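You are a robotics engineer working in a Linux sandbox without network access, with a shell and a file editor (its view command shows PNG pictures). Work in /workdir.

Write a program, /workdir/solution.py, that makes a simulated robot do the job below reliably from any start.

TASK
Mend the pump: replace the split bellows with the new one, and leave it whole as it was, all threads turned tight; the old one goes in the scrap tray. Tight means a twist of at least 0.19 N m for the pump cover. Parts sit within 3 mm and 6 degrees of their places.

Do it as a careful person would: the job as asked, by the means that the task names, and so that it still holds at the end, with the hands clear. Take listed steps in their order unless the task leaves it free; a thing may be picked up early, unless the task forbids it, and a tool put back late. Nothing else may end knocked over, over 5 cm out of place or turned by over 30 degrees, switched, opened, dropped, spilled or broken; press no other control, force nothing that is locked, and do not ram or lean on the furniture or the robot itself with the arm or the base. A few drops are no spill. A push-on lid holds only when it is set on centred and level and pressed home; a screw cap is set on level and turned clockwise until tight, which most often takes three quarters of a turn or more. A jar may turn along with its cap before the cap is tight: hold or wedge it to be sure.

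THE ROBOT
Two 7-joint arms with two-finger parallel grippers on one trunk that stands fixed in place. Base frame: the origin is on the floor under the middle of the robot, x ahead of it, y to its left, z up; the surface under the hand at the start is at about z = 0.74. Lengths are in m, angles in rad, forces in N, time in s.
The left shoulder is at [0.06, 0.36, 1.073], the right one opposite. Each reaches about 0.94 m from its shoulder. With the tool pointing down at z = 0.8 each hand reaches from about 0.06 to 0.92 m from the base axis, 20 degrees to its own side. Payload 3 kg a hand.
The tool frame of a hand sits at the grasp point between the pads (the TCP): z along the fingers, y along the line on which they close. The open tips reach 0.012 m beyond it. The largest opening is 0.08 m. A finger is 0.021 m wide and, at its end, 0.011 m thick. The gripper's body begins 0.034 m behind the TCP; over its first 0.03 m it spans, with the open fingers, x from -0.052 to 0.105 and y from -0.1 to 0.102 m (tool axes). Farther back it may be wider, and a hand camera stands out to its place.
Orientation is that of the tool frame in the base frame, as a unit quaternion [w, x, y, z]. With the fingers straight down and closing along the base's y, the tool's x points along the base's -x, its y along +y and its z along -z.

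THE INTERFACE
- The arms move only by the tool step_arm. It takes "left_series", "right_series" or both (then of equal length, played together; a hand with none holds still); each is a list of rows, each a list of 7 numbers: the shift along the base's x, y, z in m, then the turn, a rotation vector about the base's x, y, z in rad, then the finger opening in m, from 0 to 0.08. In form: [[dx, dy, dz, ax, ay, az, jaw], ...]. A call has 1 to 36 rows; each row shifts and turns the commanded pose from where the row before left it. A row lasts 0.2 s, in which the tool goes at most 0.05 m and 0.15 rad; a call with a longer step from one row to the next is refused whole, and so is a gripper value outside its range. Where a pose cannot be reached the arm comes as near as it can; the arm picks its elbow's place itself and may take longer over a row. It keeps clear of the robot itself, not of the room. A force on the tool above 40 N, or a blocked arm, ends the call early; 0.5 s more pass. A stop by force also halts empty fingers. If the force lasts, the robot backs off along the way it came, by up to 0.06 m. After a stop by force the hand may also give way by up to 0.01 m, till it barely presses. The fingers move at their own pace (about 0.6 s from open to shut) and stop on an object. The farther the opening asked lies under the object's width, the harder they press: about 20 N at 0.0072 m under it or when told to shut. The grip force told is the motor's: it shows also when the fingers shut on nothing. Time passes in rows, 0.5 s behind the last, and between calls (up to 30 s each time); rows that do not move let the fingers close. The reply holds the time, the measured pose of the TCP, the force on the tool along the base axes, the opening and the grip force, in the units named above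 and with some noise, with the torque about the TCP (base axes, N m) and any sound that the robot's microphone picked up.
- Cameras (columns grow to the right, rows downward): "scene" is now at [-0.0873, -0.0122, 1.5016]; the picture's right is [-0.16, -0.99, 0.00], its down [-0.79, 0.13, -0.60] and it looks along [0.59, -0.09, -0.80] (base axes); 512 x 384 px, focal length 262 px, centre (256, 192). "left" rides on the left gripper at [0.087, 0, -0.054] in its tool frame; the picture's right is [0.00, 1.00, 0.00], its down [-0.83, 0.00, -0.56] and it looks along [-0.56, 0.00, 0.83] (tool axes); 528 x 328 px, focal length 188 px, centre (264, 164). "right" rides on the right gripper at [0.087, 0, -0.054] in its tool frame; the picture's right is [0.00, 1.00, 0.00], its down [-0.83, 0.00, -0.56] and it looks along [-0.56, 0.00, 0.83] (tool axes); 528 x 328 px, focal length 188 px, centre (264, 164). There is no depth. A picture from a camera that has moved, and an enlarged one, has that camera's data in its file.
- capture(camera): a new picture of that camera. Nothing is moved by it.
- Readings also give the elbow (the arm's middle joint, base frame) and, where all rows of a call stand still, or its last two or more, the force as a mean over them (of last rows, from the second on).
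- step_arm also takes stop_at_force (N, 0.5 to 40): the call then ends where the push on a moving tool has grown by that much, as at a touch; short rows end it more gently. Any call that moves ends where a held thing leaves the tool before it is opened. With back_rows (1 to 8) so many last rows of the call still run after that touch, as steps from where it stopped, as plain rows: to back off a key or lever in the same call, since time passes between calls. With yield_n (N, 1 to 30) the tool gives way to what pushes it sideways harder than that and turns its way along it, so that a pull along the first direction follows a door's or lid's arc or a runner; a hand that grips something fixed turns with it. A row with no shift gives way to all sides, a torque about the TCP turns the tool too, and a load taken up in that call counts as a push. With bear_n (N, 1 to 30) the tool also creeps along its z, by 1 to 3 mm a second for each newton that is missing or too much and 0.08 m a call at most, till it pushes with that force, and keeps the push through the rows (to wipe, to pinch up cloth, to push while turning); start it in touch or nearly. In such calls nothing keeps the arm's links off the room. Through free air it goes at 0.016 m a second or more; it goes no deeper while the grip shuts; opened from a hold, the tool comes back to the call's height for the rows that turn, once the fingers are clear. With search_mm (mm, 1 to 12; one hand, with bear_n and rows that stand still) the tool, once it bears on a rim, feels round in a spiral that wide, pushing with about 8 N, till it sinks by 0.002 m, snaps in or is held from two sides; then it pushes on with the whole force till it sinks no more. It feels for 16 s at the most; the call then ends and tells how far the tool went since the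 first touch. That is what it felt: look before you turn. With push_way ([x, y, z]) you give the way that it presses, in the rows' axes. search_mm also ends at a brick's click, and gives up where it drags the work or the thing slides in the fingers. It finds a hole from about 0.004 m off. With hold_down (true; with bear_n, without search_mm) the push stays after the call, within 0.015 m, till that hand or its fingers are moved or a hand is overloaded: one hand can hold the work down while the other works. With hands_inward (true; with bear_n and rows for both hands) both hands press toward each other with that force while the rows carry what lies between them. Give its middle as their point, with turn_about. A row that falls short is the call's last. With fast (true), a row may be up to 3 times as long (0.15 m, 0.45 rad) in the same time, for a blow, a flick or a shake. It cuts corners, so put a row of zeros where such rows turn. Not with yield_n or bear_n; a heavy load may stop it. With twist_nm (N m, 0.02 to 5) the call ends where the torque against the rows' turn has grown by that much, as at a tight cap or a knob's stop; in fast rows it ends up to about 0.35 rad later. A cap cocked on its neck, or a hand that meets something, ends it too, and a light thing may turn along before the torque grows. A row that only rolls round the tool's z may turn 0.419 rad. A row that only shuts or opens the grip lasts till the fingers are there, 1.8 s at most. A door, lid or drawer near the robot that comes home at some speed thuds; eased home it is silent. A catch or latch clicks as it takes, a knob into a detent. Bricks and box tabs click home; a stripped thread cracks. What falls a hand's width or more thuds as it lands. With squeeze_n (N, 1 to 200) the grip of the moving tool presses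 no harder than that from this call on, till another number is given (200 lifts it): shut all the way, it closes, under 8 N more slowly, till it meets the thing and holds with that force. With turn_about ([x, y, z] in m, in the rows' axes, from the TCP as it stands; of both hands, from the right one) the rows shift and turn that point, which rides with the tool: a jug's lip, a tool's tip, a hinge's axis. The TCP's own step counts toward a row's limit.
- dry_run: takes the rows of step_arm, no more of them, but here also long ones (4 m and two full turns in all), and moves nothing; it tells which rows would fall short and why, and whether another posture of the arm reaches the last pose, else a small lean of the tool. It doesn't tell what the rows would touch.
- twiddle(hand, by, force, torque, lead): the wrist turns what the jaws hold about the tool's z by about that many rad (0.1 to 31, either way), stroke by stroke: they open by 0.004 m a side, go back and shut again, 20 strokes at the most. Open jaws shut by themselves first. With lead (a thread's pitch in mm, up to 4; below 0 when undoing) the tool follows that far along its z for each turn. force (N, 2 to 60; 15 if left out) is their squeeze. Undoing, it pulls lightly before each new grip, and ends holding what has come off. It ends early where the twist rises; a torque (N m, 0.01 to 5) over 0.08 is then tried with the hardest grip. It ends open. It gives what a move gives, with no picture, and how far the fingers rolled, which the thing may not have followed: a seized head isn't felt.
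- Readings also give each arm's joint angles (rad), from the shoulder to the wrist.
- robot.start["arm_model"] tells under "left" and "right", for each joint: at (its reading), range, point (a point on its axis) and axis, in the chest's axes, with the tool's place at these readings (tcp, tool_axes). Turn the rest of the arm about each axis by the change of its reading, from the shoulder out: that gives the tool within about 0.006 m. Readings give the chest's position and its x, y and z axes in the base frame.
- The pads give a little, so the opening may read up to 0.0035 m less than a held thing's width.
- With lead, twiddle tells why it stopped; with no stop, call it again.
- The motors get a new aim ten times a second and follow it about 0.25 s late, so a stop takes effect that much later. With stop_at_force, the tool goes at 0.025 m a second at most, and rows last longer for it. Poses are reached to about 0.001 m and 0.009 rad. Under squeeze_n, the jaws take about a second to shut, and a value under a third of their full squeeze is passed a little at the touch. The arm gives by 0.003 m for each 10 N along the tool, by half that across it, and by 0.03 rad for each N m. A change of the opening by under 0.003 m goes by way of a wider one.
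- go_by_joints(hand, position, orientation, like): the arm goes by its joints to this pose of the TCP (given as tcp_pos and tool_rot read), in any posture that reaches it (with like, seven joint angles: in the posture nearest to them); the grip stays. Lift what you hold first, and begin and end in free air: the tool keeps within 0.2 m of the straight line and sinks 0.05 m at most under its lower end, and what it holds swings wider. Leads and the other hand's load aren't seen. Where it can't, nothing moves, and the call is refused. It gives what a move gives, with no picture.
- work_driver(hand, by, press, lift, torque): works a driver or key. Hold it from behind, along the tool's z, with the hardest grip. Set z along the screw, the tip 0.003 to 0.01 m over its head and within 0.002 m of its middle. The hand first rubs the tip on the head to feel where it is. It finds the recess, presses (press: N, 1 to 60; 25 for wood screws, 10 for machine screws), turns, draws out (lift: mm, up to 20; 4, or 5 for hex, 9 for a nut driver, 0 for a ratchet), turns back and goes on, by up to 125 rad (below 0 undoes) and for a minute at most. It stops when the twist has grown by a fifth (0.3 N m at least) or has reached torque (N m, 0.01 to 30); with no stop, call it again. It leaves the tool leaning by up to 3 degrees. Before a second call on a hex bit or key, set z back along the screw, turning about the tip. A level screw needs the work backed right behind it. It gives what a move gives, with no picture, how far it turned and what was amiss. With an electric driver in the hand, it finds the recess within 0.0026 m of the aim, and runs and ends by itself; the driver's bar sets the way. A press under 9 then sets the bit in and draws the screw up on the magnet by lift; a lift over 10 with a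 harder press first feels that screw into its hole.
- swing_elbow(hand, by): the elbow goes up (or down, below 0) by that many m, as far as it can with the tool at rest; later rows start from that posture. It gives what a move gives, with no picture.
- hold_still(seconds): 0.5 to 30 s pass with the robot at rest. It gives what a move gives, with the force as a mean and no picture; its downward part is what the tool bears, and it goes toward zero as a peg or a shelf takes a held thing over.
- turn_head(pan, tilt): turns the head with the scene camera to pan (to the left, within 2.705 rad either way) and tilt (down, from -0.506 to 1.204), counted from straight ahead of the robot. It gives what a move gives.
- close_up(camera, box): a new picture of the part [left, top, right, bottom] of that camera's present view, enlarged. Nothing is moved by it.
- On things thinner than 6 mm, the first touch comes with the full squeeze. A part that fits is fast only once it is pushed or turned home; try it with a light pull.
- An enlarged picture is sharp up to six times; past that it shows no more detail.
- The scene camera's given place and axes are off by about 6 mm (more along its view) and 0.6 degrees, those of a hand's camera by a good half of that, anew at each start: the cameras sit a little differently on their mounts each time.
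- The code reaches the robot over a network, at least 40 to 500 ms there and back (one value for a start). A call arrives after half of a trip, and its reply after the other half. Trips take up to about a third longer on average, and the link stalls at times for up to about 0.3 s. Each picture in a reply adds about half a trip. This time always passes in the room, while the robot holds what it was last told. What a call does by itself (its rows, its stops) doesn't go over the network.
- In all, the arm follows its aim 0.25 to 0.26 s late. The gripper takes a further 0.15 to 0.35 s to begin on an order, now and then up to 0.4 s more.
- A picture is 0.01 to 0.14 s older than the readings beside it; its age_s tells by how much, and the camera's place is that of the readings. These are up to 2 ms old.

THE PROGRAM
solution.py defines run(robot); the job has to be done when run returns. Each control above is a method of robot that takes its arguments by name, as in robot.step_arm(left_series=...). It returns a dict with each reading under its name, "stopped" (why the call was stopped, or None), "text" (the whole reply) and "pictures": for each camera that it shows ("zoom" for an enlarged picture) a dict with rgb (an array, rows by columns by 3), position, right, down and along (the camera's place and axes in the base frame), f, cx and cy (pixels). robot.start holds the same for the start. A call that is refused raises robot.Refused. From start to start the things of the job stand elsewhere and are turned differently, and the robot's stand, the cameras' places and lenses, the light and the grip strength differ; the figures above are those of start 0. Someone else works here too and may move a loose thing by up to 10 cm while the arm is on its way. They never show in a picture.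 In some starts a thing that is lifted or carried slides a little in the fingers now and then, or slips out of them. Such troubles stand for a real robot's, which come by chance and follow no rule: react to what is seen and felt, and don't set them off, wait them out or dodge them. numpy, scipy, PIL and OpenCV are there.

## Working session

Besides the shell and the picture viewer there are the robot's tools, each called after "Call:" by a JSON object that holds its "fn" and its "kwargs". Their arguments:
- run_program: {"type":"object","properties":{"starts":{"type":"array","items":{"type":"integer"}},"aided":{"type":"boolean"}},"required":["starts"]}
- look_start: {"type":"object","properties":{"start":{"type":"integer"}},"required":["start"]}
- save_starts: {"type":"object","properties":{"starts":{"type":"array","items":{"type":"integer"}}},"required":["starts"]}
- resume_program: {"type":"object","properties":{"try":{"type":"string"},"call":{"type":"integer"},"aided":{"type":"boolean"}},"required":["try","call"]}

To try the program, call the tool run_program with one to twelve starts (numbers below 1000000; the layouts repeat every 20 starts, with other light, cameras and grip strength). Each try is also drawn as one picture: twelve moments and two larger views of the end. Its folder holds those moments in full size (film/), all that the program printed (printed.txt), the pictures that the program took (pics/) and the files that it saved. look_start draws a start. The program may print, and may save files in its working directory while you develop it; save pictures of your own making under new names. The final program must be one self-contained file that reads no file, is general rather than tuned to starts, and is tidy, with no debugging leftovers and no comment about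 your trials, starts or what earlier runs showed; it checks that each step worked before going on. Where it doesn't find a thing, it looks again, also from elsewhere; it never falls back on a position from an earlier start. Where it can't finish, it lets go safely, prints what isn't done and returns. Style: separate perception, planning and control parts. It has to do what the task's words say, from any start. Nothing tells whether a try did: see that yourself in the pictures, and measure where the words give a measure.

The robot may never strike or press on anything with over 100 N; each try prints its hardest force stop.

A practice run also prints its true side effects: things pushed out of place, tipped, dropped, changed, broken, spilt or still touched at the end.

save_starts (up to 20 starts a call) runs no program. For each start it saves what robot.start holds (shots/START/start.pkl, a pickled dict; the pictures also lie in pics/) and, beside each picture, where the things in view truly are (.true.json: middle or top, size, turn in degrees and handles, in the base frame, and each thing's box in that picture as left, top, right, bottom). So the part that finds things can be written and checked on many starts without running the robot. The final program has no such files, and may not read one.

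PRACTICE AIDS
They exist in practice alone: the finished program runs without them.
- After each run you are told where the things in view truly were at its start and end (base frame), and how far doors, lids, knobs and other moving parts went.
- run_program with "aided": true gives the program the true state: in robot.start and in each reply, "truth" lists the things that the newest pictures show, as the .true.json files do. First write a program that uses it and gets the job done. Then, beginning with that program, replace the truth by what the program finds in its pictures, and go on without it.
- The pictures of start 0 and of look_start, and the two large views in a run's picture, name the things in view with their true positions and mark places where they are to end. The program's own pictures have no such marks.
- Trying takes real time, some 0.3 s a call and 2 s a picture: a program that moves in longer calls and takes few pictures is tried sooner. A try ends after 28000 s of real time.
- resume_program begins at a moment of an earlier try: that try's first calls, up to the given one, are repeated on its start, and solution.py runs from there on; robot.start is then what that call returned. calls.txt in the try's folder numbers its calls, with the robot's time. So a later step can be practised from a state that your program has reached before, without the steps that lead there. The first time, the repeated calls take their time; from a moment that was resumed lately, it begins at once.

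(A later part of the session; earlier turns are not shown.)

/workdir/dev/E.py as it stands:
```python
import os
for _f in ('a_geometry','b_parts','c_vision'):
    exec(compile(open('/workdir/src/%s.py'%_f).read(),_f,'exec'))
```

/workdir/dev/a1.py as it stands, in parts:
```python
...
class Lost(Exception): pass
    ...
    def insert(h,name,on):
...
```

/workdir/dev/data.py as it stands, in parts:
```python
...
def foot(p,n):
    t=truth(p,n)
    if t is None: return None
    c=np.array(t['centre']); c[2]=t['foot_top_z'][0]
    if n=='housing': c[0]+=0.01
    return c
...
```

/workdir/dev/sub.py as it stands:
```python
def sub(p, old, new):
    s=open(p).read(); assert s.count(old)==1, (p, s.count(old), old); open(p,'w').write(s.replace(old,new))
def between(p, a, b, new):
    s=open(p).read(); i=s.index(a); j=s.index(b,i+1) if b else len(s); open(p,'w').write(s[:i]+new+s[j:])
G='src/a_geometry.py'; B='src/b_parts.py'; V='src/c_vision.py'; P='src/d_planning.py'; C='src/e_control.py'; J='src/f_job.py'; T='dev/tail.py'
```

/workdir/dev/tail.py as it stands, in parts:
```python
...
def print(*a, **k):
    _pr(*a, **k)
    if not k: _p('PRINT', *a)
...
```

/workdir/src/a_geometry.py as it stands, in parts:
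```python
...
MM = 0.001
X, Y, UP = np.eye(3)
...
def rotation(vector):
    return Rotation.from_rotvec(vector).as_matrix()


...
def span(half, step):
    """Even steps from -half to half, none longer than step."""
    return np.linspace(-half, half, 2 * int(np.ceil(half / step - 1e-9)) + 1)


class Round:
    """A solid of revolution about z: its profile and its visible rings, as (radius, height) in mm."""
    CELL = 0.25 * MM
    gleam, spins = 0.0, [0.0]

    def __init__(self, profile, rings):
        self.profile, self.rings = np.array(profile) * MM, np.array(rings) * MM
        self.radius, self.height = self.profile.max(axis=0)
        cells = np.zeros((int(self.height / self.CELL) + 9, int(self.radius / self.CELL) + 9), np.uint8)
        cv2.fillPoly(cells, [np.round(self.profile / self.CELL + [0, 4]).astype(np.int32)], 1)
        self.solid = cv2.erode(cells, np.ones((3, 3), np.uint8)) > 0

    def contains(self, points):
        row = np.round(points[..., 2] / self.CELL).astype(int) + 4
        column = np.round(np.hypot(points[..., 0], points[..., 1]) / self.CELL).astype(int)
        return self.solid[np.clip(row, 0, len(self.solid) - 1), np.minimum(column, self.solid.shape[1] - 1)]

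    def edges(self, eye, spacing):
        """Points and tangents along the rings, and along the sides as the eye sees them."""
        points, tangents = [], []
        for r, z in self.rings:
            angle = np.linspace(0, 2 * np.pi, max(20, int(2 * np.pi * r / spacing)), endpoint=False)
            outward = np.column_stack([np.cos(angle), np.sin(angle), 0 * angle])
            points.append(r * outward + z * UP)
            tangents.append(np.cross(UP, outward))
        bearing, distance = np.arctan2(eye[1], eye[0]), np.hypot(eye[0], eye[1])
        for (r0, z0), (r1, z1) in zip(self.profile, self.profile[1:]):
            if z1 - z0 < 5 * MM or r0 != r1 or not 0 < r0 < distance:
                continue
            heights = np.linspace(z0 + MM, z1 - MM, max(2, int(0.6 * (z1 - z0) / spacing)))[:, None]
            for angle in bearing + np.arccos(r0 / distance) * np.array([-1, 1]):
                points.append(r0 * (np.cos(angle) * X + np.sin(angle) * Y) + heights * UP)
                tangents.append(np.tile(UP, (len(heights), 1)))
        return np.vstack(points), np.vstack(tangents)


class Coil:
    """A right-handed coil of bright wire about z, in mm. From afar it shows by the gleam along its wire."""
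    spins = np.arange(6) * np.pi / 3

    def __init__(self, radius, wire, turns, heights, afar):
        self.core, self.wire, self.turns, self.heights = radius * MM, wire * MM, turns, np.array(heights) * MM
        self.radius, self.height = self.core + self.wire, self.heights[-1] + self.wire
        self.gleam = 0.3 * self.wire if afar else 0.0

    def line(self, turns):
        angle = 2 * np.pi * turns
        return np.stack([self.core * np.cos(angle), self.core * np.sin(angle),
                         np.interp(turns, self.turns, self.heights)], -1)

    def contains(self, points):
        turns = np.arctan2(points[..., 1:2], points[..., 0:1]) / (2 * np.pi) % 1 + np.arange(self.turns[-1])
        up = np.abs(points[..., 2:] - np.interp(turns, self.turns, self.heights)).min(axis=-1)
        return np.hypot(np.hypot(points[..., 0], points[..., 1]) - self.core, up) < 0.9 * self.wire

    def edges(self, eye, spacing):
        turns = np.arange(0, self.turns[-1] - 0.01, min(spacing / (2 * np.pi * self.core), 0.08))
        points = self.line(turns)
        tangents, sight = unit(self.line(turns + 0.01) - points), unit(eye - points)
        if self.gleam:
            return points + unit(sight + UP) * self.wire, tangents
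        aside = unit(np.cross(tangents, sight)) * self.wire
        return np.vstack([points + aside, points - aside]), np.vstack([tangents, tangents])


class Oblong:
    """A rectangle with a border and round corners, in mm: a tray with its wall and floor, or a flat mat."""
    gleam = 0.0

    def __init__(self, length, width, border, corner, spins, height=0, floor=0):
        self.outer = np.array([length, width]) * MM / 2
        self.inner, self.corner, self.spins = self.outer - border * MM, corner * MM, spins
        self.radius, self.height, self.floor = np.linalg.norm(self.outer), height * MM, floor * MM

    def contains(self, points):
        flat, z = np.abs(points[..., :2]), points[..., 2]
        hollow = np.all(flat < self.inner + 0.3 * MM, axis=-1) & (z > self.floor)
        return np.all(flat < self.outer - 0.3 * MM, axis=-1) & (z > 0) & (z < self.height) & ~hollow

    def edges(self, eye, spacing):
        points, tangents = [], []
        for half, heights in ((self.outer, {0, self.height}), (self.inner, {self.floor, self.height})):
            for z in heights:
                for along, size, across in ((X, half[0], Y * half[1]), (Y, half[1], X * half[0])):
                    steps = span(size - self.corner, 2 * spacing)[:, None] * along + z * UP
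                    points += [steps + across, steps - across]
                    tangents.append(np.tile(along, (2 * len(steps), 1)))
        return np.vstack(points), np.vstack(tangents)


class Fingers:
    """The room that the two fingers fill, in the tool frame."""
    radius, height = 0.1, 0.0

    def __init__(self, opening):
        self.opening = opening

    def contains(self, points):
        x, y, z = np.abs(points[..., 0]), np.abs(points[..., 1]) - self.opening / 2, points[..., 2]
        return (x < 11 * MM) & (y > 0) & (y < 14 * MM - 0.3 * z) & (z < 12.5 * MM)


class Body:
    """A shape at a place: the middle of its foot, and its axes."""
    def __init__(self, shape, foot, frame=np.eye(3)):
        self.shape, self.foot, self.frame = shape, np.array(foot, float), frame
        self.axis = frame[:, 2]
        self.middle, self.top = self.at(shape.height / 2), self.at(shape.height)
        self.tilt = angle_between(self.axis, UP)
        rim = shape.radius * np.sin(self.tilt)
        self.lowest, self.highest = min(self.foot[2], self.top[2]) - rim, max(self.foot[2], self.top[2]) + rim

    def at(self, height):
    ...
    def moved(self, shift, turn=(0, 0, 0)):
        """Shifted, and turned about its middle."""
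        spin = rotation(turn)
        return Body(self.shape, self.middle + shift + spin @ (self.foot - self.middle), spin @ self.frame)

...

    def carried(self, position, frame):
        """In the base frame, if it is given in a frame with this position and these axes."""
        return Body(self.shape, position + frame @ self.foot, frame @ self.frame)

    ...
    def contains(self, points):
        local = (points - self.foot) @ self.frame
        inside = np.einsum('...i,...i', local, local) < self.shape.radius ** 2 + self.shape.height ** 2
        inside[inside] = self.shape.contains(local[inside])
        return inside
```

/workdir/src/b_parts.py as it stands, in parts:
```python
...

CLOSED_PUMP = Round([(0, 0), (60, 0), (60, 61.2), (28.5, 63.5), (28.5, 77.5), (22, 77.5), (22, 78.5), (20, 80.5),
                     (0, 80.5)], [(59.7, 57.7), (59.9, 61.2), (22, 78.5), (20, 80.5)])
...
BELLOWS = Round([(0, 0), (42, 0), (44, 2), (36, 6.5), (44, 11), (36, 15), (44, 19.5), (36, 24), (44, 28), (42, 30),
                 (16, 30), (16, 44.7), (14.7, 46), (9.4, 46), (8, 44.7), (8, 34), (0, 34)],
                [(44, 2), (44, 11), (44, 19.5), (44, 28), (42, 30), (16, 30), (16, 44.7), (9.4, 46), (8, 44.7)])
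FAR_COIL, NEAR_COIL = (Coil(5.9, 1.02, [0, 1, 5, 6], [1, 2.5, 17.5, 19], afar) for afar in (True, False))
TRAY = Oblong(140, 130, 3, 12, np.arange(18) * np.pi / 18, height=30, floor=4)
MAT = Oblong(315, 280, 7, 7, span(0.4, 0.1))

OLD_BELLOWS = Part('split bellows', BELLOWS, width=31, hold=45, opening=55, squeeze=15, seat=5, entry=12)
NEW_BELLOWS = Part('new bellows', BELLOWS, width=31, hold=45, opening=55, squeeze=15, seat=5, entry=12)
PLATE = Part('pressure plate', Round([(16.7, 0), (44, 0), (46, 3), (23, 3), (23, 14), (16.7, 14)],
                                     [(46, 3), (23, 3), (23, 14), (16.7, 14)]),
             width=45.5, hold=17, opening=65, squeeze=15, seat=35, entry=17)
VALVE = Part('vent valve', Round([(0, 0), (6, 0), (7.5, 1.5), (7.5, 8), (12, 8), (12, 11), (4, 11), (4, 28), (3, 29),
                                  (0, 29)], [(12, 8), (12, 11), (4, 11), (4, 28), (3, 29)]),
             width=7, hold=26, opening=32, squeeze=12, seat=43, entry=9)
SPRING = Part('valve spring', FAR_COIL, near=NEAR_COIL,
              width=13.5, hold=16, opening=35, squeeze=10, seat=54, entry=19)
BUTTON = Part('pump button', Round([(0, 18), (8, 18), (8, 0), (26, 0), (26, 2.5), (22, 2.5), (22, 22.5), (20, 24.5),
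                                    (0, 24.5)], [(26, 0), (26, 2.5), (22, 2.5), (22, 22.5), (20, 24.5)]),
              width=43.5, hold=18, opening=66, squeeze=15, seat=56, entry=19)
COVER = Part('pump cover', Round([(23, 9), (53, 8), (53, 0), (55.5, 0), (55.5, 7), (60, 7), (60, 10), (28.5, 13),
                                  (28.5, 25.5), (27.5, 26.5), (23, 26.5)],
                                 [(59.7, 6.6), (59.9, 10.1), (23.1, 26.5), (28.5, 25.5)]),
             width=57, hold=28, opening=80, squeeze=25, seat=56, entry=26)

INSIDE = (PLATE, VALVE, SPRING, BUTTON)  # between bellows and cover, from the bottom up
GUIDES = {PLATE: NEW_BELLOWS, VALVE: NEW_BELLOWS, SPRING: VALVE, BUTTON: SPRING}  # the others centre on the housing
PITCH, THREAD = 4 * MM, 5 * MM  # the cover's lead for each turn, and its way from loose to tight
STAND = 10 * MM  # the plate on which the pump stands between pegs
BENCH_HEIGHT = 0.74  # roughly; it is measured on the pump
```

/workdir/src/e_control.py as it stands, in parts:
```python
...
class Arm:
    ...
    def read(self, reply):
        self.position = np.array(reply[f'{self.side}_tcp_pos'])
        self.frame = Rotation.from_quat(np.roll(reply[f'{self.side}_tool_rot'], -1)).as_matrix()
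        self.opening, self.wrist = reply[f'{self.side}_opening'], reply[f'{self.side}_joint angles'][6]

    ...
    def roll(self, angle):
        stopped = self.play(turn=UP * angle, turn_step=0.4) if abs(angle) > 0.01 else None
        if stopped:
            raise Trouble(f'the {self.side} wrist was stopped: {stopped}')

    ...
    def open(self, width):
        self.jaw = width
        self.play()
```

View /workdir/m1.png

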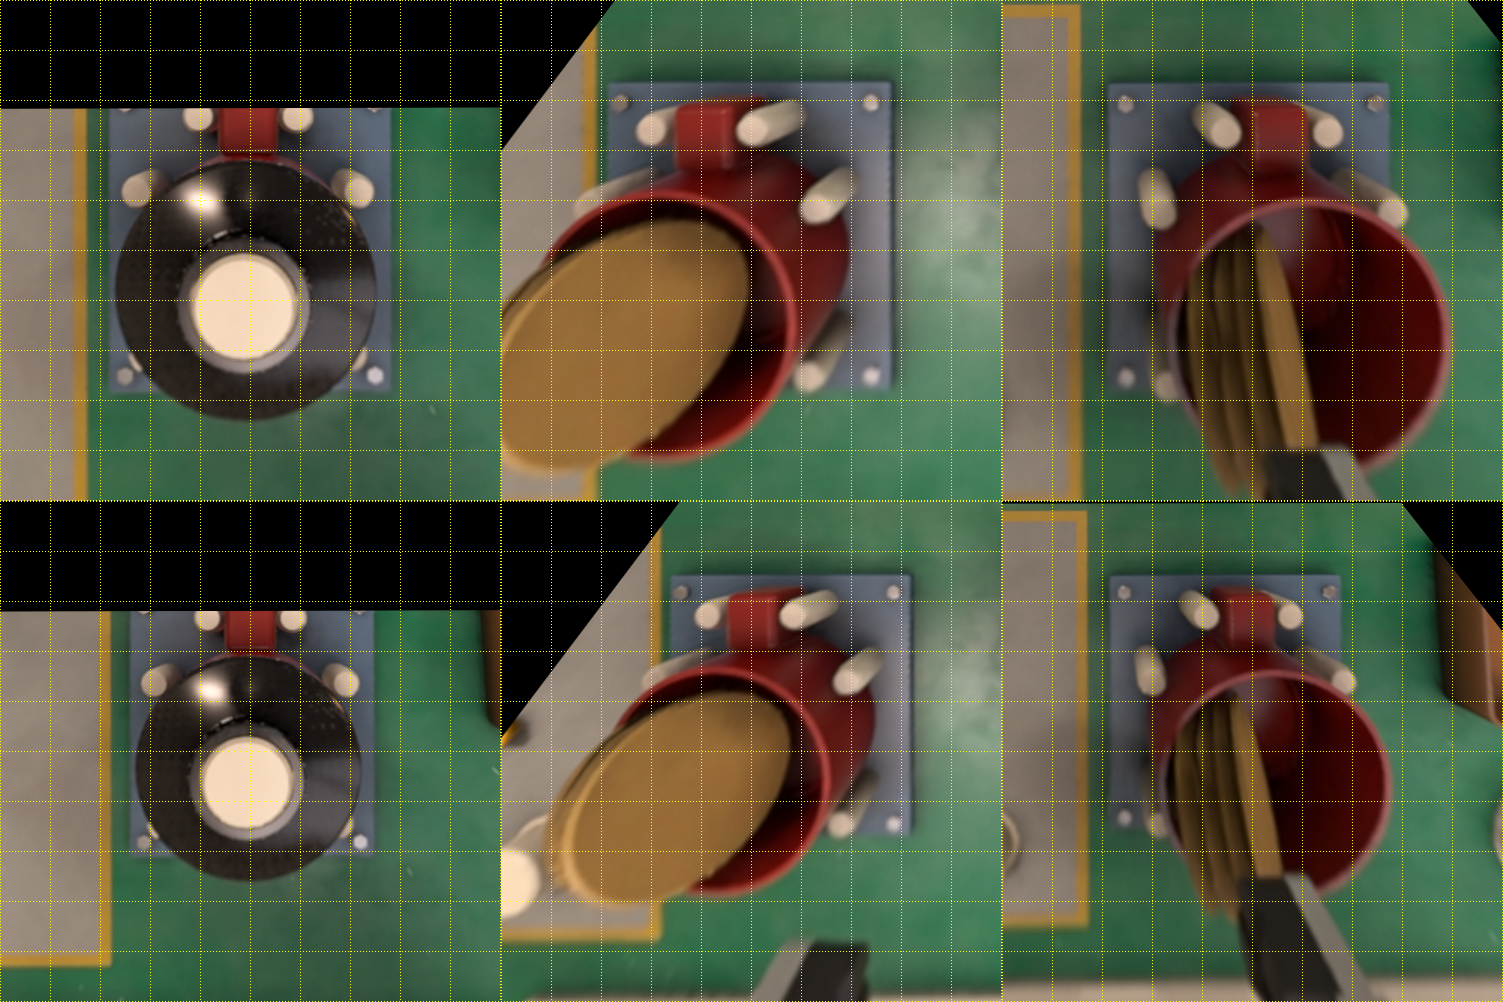

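```bash
cd /workdir && awk '/PUT_IN new/,0' runs/019_start8/log.txt | grep -E "PUT_IN|-> find|housing|lower|PRINT" | head -32 | cut -c1-150
```

```text
[187 264] PUT_IN new bellows right
[189 268]    -> find ([0.6221, 0.0404, 0.7645], ('truth', [0.622, 0.04, 0.763], 0))
[206 294]    -> lower ('gap -0.1', 'off', [-0.0, 0.1])
[210 296]    housing (0.4811 -0.1183 0.7515 tilt 0.0) 0.91 [0.1 0.1 0. ]
[210 296]    -> find ([0.4817, -0.1178, 0.7794], ('truth', [0.481, -0.118, 0.778], 0))
[210 296] PUT_IN pressure plate right
[212 301]    -> find ([0.4116, -0.4272, 0.7485], ('truth', [0.411, -0.428, 0.747], 0))
[232 327]    -> lower ('gap -0.1', 'off', [0.6, 0.5])
[236 329]    housing (0.4808 -0.1182 0.7515 tilt 0.0) 0.94 [-0.3  0.   0. ]
[236 329]    -> find ([0.4821, -0.1169, 0.7938], ('truth', [0.482, -0.118, 0.792], 0))
[236 329] PUT_IN vent valve right
[238 333]    -> find ([0.4814, -0.3179, 0.7558], ('truth', [0.481, -0.319, 0.754], 0))
[252 353]    -> lower ('gap -0.0', 'off', [0.3, -0.2])
[256 356]    housing (0.4812 -0.1182 0.7515 tilt 0.0) 0.91 [ 0.4 -0.   0. ]
[256 356]    -> find ([0.4819, -0.117, 0.809], ('truth', [0.482, -0.117, 0.807], 0))
[256 356] PUT_IN valve spring right
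[258 359]    -> find ([0.4119, -0.3284, 0.7512], ('truth', [0.411, -0.329, 0.75], 0))
[272 383]    -> lower ('gap -0.2', 'off', [-0.2, 0.2])
[276 385]    housing (0.4811 -0.1183 0.7515 tilt 0.0) 0.92 [-0.1 -0.   0. ]
[276 385]    -> find ([0.4821, -0.1165, 0.8153], ('truth', [0.482, -0.117, 0.814], 0))
[276 385] PUT_IN pump button right
[278 389]    -> find ([0.5718, -0.2975, 0.7539], ('truth', [0.572, -0.298, 0.752], 0))
[291 409]    -> lower ('gap -0.2', 'off', [0.4, 0.0])
[295 412]    housing (0.4811 -0.1182 0.7515 tilt 0.0) 0.92 [0.1 0.  0. ]
[295 412]    -> find ([0.4832, -0.116, 0.8196], ('truth', [0.483, -0.116, 0.818], 0))
[298 415]    housing (0.4811 -0.1182 0.7515 tilt 0.0) 0.92 [-0.1  0.   0. ]
[298 415]    -> find ([0.483, -0.116, 0.8196], ('truth', [0.483, -0.116, 0.818], 0))
[314 437]    -> lower ('gap 0.0', 'off', [0.9, -0.2])
[318 439]    housing (0.4813 -0.1184 0.7515 tilt 0.0) 0.92 [ 0.2 -0.2  0. ]
[318 439]    -> find ([0.4835, -0.1163, 0.8198], ('truth', [0.483, -0.117, 0.818], 0))
[321 443]    housing (0.4811 -0.1183 0.7515 tilt 0.0) 0.92 [-0.2  0.1  0. ]
[321 443]    -> find ([0.4831, -0.1162, 0.8198], ('truth', [0.483, -0.117, 0.818], 0))
```

```bash
cd /workdir && cp -r src dev/src_v1 && python3 - <<'E'
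import sys; sys.path.insert(0,'dev')
from sub import *
between(G,'class Round:','    def contains(self, points):\n        row',
'''class Round:
    """A solid of revolution about z: its profile and its visible rings, as (radius, height) in mm."""
    CELL = 0.25 * MM
    gleam, spins = 0.0, [0.0]

    def __init__(self, profile, rings=()):
        self.profile, self.rings = np.array(profile) * MM, np.array(rings) * MM
        self.radius, self.height = self.profile.max(axis=0)
        cells = np.zeros((int(self.height / self.CELL) + 9, int(self.radius / self.CELL) + 9), np.uint8)
        cv2.fillPoly(cells, [np.round(self.profile / self.CELL + [0, 4]).astype(np.int32)], 1)
        self.solid = cv2.erode(cells, np.ones((3, 3), np.uint8)) > 0
        rows, columns = np.nonzero(self.solid)
        weight_height, tilts = np.average(rows - 4, weights=columns) * self.CELL, np.radians(np.arange(181))
        energy = depth(self, tilts) + weight_height * np.cos(tilts)
        downhill = np.array([min(i, max(i - 1, 0), min(i + 1, 180), key=energy.__getitem__) for i in range(181)])
        for _ in range(8):
            downhill = downhill[downhill]
        self.rests = tilts[downhill]

    def settled(self, tilt):
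        """The tilt at which it comes to rest on a flat bench when it is let go at this one."""
        return self.rests[np.minimum(np.degrees(tilt).astype(int), 180)]

    def distance(self, points):
        corners = np.column_stack([np.hypot(points[:, 0], points[:, 1]), points[:, 2]])[:, None] - self.profile
        sides = np.roll(self.profile, -1, axis=0) - self.profile
        along = np.clip((corners * sides).sum(axis=2) / (sides * sides).sum(axis=1), 0, 1)
        return np.linalg.norm(corners - along[..., None] * sides, axis=2).min(axis=1) * ~Round.contains(self, points)

''')
sub(G,'''class Round:
    """A solid''','''def depth(shape, tilt):
    """How far the lowest point of a tilted shape lies under the middle of its foot."""
    return (shape.profile @ np.array([np.sin(tilt), -np.cos(tilt)])).max(axis=0)


class Round:
    """A solid''')
between(G,'class Coil:','    def line(self','''class Coil(Round):
    """A right-handed coil of bright wire about z, in mm. From afar it shows by the gleam along its wire."""
    spins = np.arange(6) * np.pi / 3

    def __init__(self, radius, wire, turns, heights, afar):
        outer, height = radius + wire, heights[-1] + wire
        super().__init__([(0, 0), (outer, 0), (outer, height), (0, height)])
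        self.core, self.wire, self.turns, self.heights = radius * MM, wire * MM, turns, np.array(heights) * MM
        self.gleam = 0.3 * self.wire if afar else 0.0

''')
between(G,'class Oblong:','    def edges(self, eye, spacing):\n        points, tangents = [], []\n        for half','''class Oblong:
    """A rectangle with a border and round corners, in mm: a tray with its wall and floor, a slab or a flat mat."""
    gleam = 0.0

    def __init__(self, length, width, border, corner, spins, height=0, floor=0):
        self.outer = np.array([length, width]) * MM / 2
        self.inner, self.corner, self.spins = self.outer - border * MM, corner * MM, spins
        self.radius, self.height, self.floor = np.linalg.norm(self.outer), height * MM, floor * MM
        self.profile = np.array([[self.radius, 0], [self.radius, self.height]])

    def distance(self, points):
        flat, z = np.abs(points[..., :2]), points[..., 2]
        outside, inside = (flat - self.outer).max(axis=-1), (self.inner - flat).min(axis=-1)
        return np.maximum.reduce([outside, -z, z - self.height, np.minimum(inside, z - self.floor)])

    def contains(self, points):
        return self.distance(points) < -0.3 * MM

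''')
sub(G,'''    radius, height = 0.1, 0.0
''','''    radius, height, profile = 0.1, 0.0, np.zeros((1, 2))
''')
sub(G,'''        rim = shape.radius * np.sin(self.tilt)
        self.lowest, self.highest = min(self.foot[2], self.top[2]) - rim, max(self.foot[2], self.top[2]) + rim
''','''        self.lowest = self.foot[2] - depth(shape, self.tilt)
        self.highest = self.foot[2] + depth(shape, np.pi - self.tilt)
''')
sub(G,'''    def carried(self''','''    def flipped(self):
        return self.moved(0, self.frame[:, 0] * np.pi)

    def resting(self, z):
        """Raised or lowered until its lowest point is at this height."""
        return self.moved(UP * (z - self.lowest))

    def carried(self''')
between(G,'''        return inside


class Part''',None,'''        return inside

    def distance(self, points):
        return self.shape.distance((points - self.foot) @ self.frame)


class Hold:
    """Where the pads can take a part, in mm: across its axis, or across a wall aside of it, or along it further out."""

    def __init__(self, height, width, aside=0, out=0):
        self.contact, self.width = np.array([out, aside, height]) * MM, width * MM
        self.opening = min(self.width + (12 if aside else 23) * MM, 0.08)
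        self.axes = rotation(X * np.pi / 2) if out else np.eye(3)


class Part:
    """A part of the pump and how it is handled; lengths are given in mm.

    colour: its shares of red, green and blue. holds: the usual one first. grip: the usual height of the TCP over its
    foot. squeeze: in N. seat: the height of its foot over the housing's, in place. entry: how far over its seat it
    meets the part that guides it. near: its shape as the hand sees it from close by.
    """

    def __init__(self, name, shape, colour, holds, grip, squeeze, seat, entry, near=None):
        self.name, self.shape, self.near = name, shape, near or shape
        self.colour, self.holds, self.squeeze = np.array(colour), holds, squeeze
        self.grip, self.seat, self.entry = grip * MM, seat * MM, entry * MM


''')
between(B,'TRAY = ',None,'''TRAY = Oblong(140, 130, 3, 12, np.arange(18) * np.pi / 18, height=30, floor=4)
MAT = Oblong(315, 280, 7, 7, span(0.4, 0.1))
STAND = Oblong(184, 170, 1, 1, [0.0], height=10, floor=10)  # the slab on which the pump stands between pegs
PEG = Round([(0, 0), (9, 0), (9, 36), (0, 36)])
SPOUT = Oblong(36, 32, 1, 1, [0.0], height=38, floor=38)
FIXTURES = [Body(STAND, [-0.008, 0, -STAND.height]), Body(SPOUT, [-0.076, 0, 0])]  # from the housing's foot
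FIXTURES += [Body(PEG, [x, side * y, 0]) for x, y in ((0.042, 0.058), (-0.042, 0.058), (-0.08, 0.026))
             for side in (1, -1)]

OLD_BELLOWS, NEW_BELLOWS = (
    Part(name, BELLOWS, colour, [Hold(39, 31), Hold(15, 29, out=35)], grip=45, squeeze=15, seat=5, entry=12)
    for name, colour in (('split bellows', (0.46, 0.34, 0.2)), ('new bellows', (0.37, 0.33, 0.3))))
PLATE = Part('pressure plate',
             Round([(16.7, 0), (44, 0), (46, 3), (23, 3), (23, 14), (16.7, 14)],
                   [(46, 3), (23, 3), (23, 14), (16.7, 14)]),
             (0.33, 0.33, 0.34), [Hold(9, 45.5), Hold(1.5, 3, out=37), Hold(1.5, 29, aside=31.3)],
             grip=17, squeeze=15, seat=35, entry=17)
VALVE = Part('vent valve',
             Round([(0, 0), (6, 0), (7.5, 1.5), (7.5, 8), (12, 8), (12, 11), (4, 11), (4, 28), (3, 29), (0, 29)],
                   [(12, 8), (12, 11), (4, 11), (4, 28), (3, 29)]),
             (0.57, 0.35, 0.08), [Hold(23, 7.5), Hold(9.5, 23.5)], grip=26, squeeze=12, seat=43, entry=9)
SPRING = Part('valve spring', FAR_COIL, (0.35, 0.33, 0.32), [Hold(15, 13.5), Hold(10, 13.5)],
              grip=16, squeeze=10, seat=54, entry=19, near=NEAR_COIL)
BUTTON = Part('pump button',
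              Round([(0, 18), (8, 18), (8, 0), (26, 0), (26, 2.5), (22, 2.5), (22, 22.5), (20, 24.5), (0, 24.5)],
                    [(26, 0), (26, 2.5), (22, 2.5), (22, 22.5), (20, 24.5)]),
              (0.39, 0.33, 0.28), [Hold(15, 43.5), Hold(1.2, 51.5)], grip=18, squeeze=15, seat=56, entry=19)
COVER = Part('pump cover',
             Round([(23, 9), (53, 8), (53, 0), (55.5, 0), (55.5, 7), (60, 7), (60, 10), (28.5, 13), (28.5, 25.5),
                    (27.5, 26.5), (23, 26.5)], [(59.7, 6.6), (59.9, 10.1), (23.1, 26.5), (28.5, 25.5)]),
             (0.36, 0.32, 0.32), [Hold(21, 57), Hold(8.5, 36.5, aside=41.5)], grip=28, squeeze=25, seat=56, entry=26)

STACK = (NEW_BELLOWS, PLATE, VALVE, SPRING, BUTTON, COVER)  # from the bottom up
GUIDES = {PLATE: NEW_BELLOWS, VALVE: NEW_BELLOWS, SPRING: VALVE, BUTTON: SPRING, COVER: BUTTON}  # what each slides on
PITCH, THREAD = 4 * MM, 5 * MM  # the cover's lead for each turn, and its way from loose to tight
BENCH_HEIGHT = 0.74  # roughly; it is measured on the pump


''')
E
python3 - <<'E'
import sys; sys.path.insert(0,'/workdir/dev')
from E import *
for p in STACK:
    r=np.round(np.degrees(p.shape.rests)).astype(int); print(p.name,[(int(v),int(np.flatnonzero(r==v)[0]),int(np.flatnonzero(r==v)[-1])) for v in np.unique(r)])
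E
```

```text
Traceback (most recent call last):
  File "<stdin>", line 88, in <module>
  File "/workdir/dev/sub.py", line 4, in between
    s=open(p).read(); i=s.index(a); j=s.index(b,i+1) if b else len(s); open(p,'w').write(s[:i]+new+s[j:])
                        ~~~~~~~^^^
ValueError: substring not found
Traceback (most recent call last):
  File "<stdin>", line 3, in <module>
NameError: name 'STACK' is not defined. Did you mean: 'STAND'?
```

```bash
cd /workdir && tail -8 src/a_geometry.py && head -18 src/b_parts.py && python3 - <<'E'
import sys; sys.path.insert(0,'dev')
from sub import *
s=open(G).read().rstrip('\n')+'''

    def distance(self, points):
        return self.shape.distance((points - self.foot) @ self.frame)


'''
open(G,'w').write(s)
between(B,'class Part','CLOSED_PUMP = ','''class Hold:
    """Where the pads can take a part, in mm: across its axis, or across a wall aside of it, or along it further out."""

    def __init__(self, height, width, aside=0, out=0):
        self.contact, self.width = np.array([out, aside, height]) * MM, width * MM
        self.opening = min(self.width + (12 if aside else 23) * MM, 0.08)
        self.axes = rotation(X * np.pi / 2) if out else np.eye(3)


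class Part:
    """A part of the pump and how it is handled; lengths are given in mm.

    colour: its shares of red, green and blue. holds: the usual one first. grip: the usual height of the TCP over its
    foot. squeeze: in N. seat: the height of its foot over the housing's, in place. entry: how far over its seat it
    meets the part that guides it. near: its shape as the hand sees it from close by.
    """

    def __init__(self, name, shape, colour, holds, grip, squeeze, seat, entry, near=None):
        self.name, self.shape, self.near = name, shape, near or shape
        self.colour, self.holds, self.squeeze = np.array(colour), holds, squeeze
        self.grip, self.seat, self.entry = grip * MM, seat * MM, entry * MM


''')
between(B,'TRAY = ',None,'''TRAY = Oblong(140, 130, 3, 12, np.arange(18) * np.pi / 18, height=30, floor=4)
MAT = Oblong(315, 280, 7, 7, span(0.4, 0.1))
STAND = Oblong(184, 170, 1, 1, [0.0], height=10, floor=10)  # the slab on which the pump stands between pegs
PEG = Round([(0, 0), (9, 0), (9, 36), (0, 36)])
SPOUT = Oblong(36, 32, 1, 1, [0.0], height=38, floor=38)
FIXTURES = [Body(STAND, [-0.008, 0, -STAND.height]), Body(SPOUT, [-0.076, 0, 0])]  # from the housing's foot
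FIXTURES += [Body(PEG, [x, side * y, 0]) for x, y in ((0.042, 0.058), (-0.042, 0.058), (-0.08, 0.026))
             for side in (1, -1)]

OLD_BELLOWS, NEW_BELLOWS = (
    Part(name, BELLOWS, colour, [Hold(39, 31), Hold(15, 29, out=35)], grip=45, squeeze=15, seat=5, entry=12)
    for name, colour in (('split bellows', (0.46, 0.34, 0.2)), ('new bellows', (0.37, 0.33, 0.3))))
PLATE = Part('pressure plate',
             Round([(16.7, 0), (44, 0), (46, 3), (23, 3), (23, 14), (16.7, 14)],
                   [(46, 3), (23, 3), (23, 14), (16.7, 14)]),
             (0.33, 0.33, 0.34), [Hold(9, 45.5), Hold(1.5, 3, out=37), Hold(1.5, 29, aside=31.3)],
             grip=17, squeeze=15, seat=35, entry=17)
VALVE = Part('vent valve',
             Round([(0, 0), (6, 0), (7.5, 1.5), (7.5, 8), (12, 8), (12, 11), (4, 11), (4, 28), (3, 29), (0, 29)],
                   [(12, 8), (12, 11), (4, 11), (4, 28), (3, 29)]),
             (0.57, 0.35, 0.08), [Hold(23, 7.5), Hold(9.5, 23.5)], grip=26, squeeze=12, seat=43, entry=9)
SPRING = Part('valve spring', FAR_COIL, (0.35, 0.33, 0.32), [Hold(15, 13.5), Hold(10, 13.5)],
              grip=16, squeeze=10, seat=54, entry=19, near=NEAR_COIL)
BUTTON = Part('pump button',
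              Round([(0, 18), (8, 18), (8, 0), (26, 0), (26, 2.5), (22, 2.5), (22, 22.5), (20, 24.5), (0, 24.5)],
                    [(26, 0), (26, 2.5), (22, 2.5), (22, 22.5), (20, 24.5)]),
              (0.39, 0.33, 0.28), [Hold(15, 43.5), Hold(1.2, 51.5)], grip=18, squeeze=15, seat=56, entry=19)
COVER = Part('pump cover',
             Round([(23, 9), (53, 8), (53, 0), (55.5, 0), (55.5, 7), (60, 7), (60, 10), (28.5, 13), (28.5, 25.5),
                    (27.5, 26.5), (23, 26.5)], [(59.7, 6.6), (59.9, 10.1), (23.1, 26.5), (28.5, 25.5)]),
             (0.36, 0.32, 0.32), [Hold(21, 57), Hold(8.5, 36.5, aside=41.5)], grip=28, squeeze=25, seat=56, entry=26)

STACK = (NEW_BELLOWS, PLATE, VALVE, SPRING, BUTTON, COVER)  # from the bottom up
GUIDES = {PLATE: NEW_BELLOWS, VALVE: NEW_BELLOWS, SPRING: VALVE, BUTTON: SPRING, COVER: BUTTON}  # what each slides on
PITCH, THREAD = 4 * MM, 5 * MM  # the cover's lead for each turn, and its way from loose to tight
BENCH_HEIGHT = 0.74  # roughly; it is measured on the pump


''')
E
python3 - <<'E'
import sys; sys.path.insert(0,'/workdir/dev')
from E import *
for p in STACK:
    r=np.round(np.degrees(p.shape.rests)).astype(int); print(p.name,[(int(v),int(np.flatnonzero(r==v)[0]),int(np.flatnonzero(r==v)[-1])) for v in np.unique(r)])
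E
```

```text
    def contains(self, points):
        local = (points - self.foot) @ self.frame
        inside = np.einsum('...i,...i', local, local) < self.shape.radius ** 2 + self.shape.height ** 2
        inside[inside] = self.shape.contains(local[inside])
        return inside


class Part:
    """A part of the pump and how it is handled; lengths are given in mm.

    width: where the fingers take it. hold: the height of the TCP over its foot. opening: of the fingers before and
    after. squeeze: in N. seat: the height of its foot over the housing's, in place. entry: how far over its seat it
    meets the part that guides it. near: its shape as the hand sees it from close by.
    """

    def __init__(self, name, shape, width, hold, opening, squeeze, seat, entry, near=None):
        self.name, self.shape, self.near, self.squeeze = name, shape, near or shape, squeeze
        self.width, self.hold, self.opening, self.seat, self.entry = np.array([width, hold, opening, seat, entry]) * MM


CLOSED_PUMP = Round([(0, 0), (60, 0), (60, 61.2), (28.5, 63.5), (28.5, 77.5), (22, 77.5), (22, 78.5), (20, 80.5),
                     (0, 80.5)], [(59.7, 57.7), (59.9, 61.2), (22, 78.5), (20, 80.5)])
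HOUSING = Round([(0, 0), (60, 0), (60, 58), (57, 58), (57, 5), (0, 5)], [(60, 58), (56.9, 58)])
BELLOWS = Round([(0, 0), (42, 0), (44, 2), (36, 6.5), (44, 11), (36, 15), (44, 19.5), (36, 24), (44, 28), (42, 30),
                 (16, 30), (16, 44.7), (14.7, 46), (9.4, 46), (8, 44.7), (8, 34), (0, 34)],
new bellows [(0, 0, 71), (90, 72, 104), (150, 105, 153), (180, 154, 180)]
pressure plate [(0, 0, 88), (180, 89, 180)]
vent valve [(0, 0, 30), (55, 31, 80), (90, 81, 94), (115, 95, 171), (180, 172, 180)]
valve spring [(0, 0, 34), (90, 35, 145), (180, 146, 180)]
pump button [(0, 0, 65), (102, 66, 115), (180, 116, 180)]
pump cover [(0, 0, 85), (180, 86, 180)]
```

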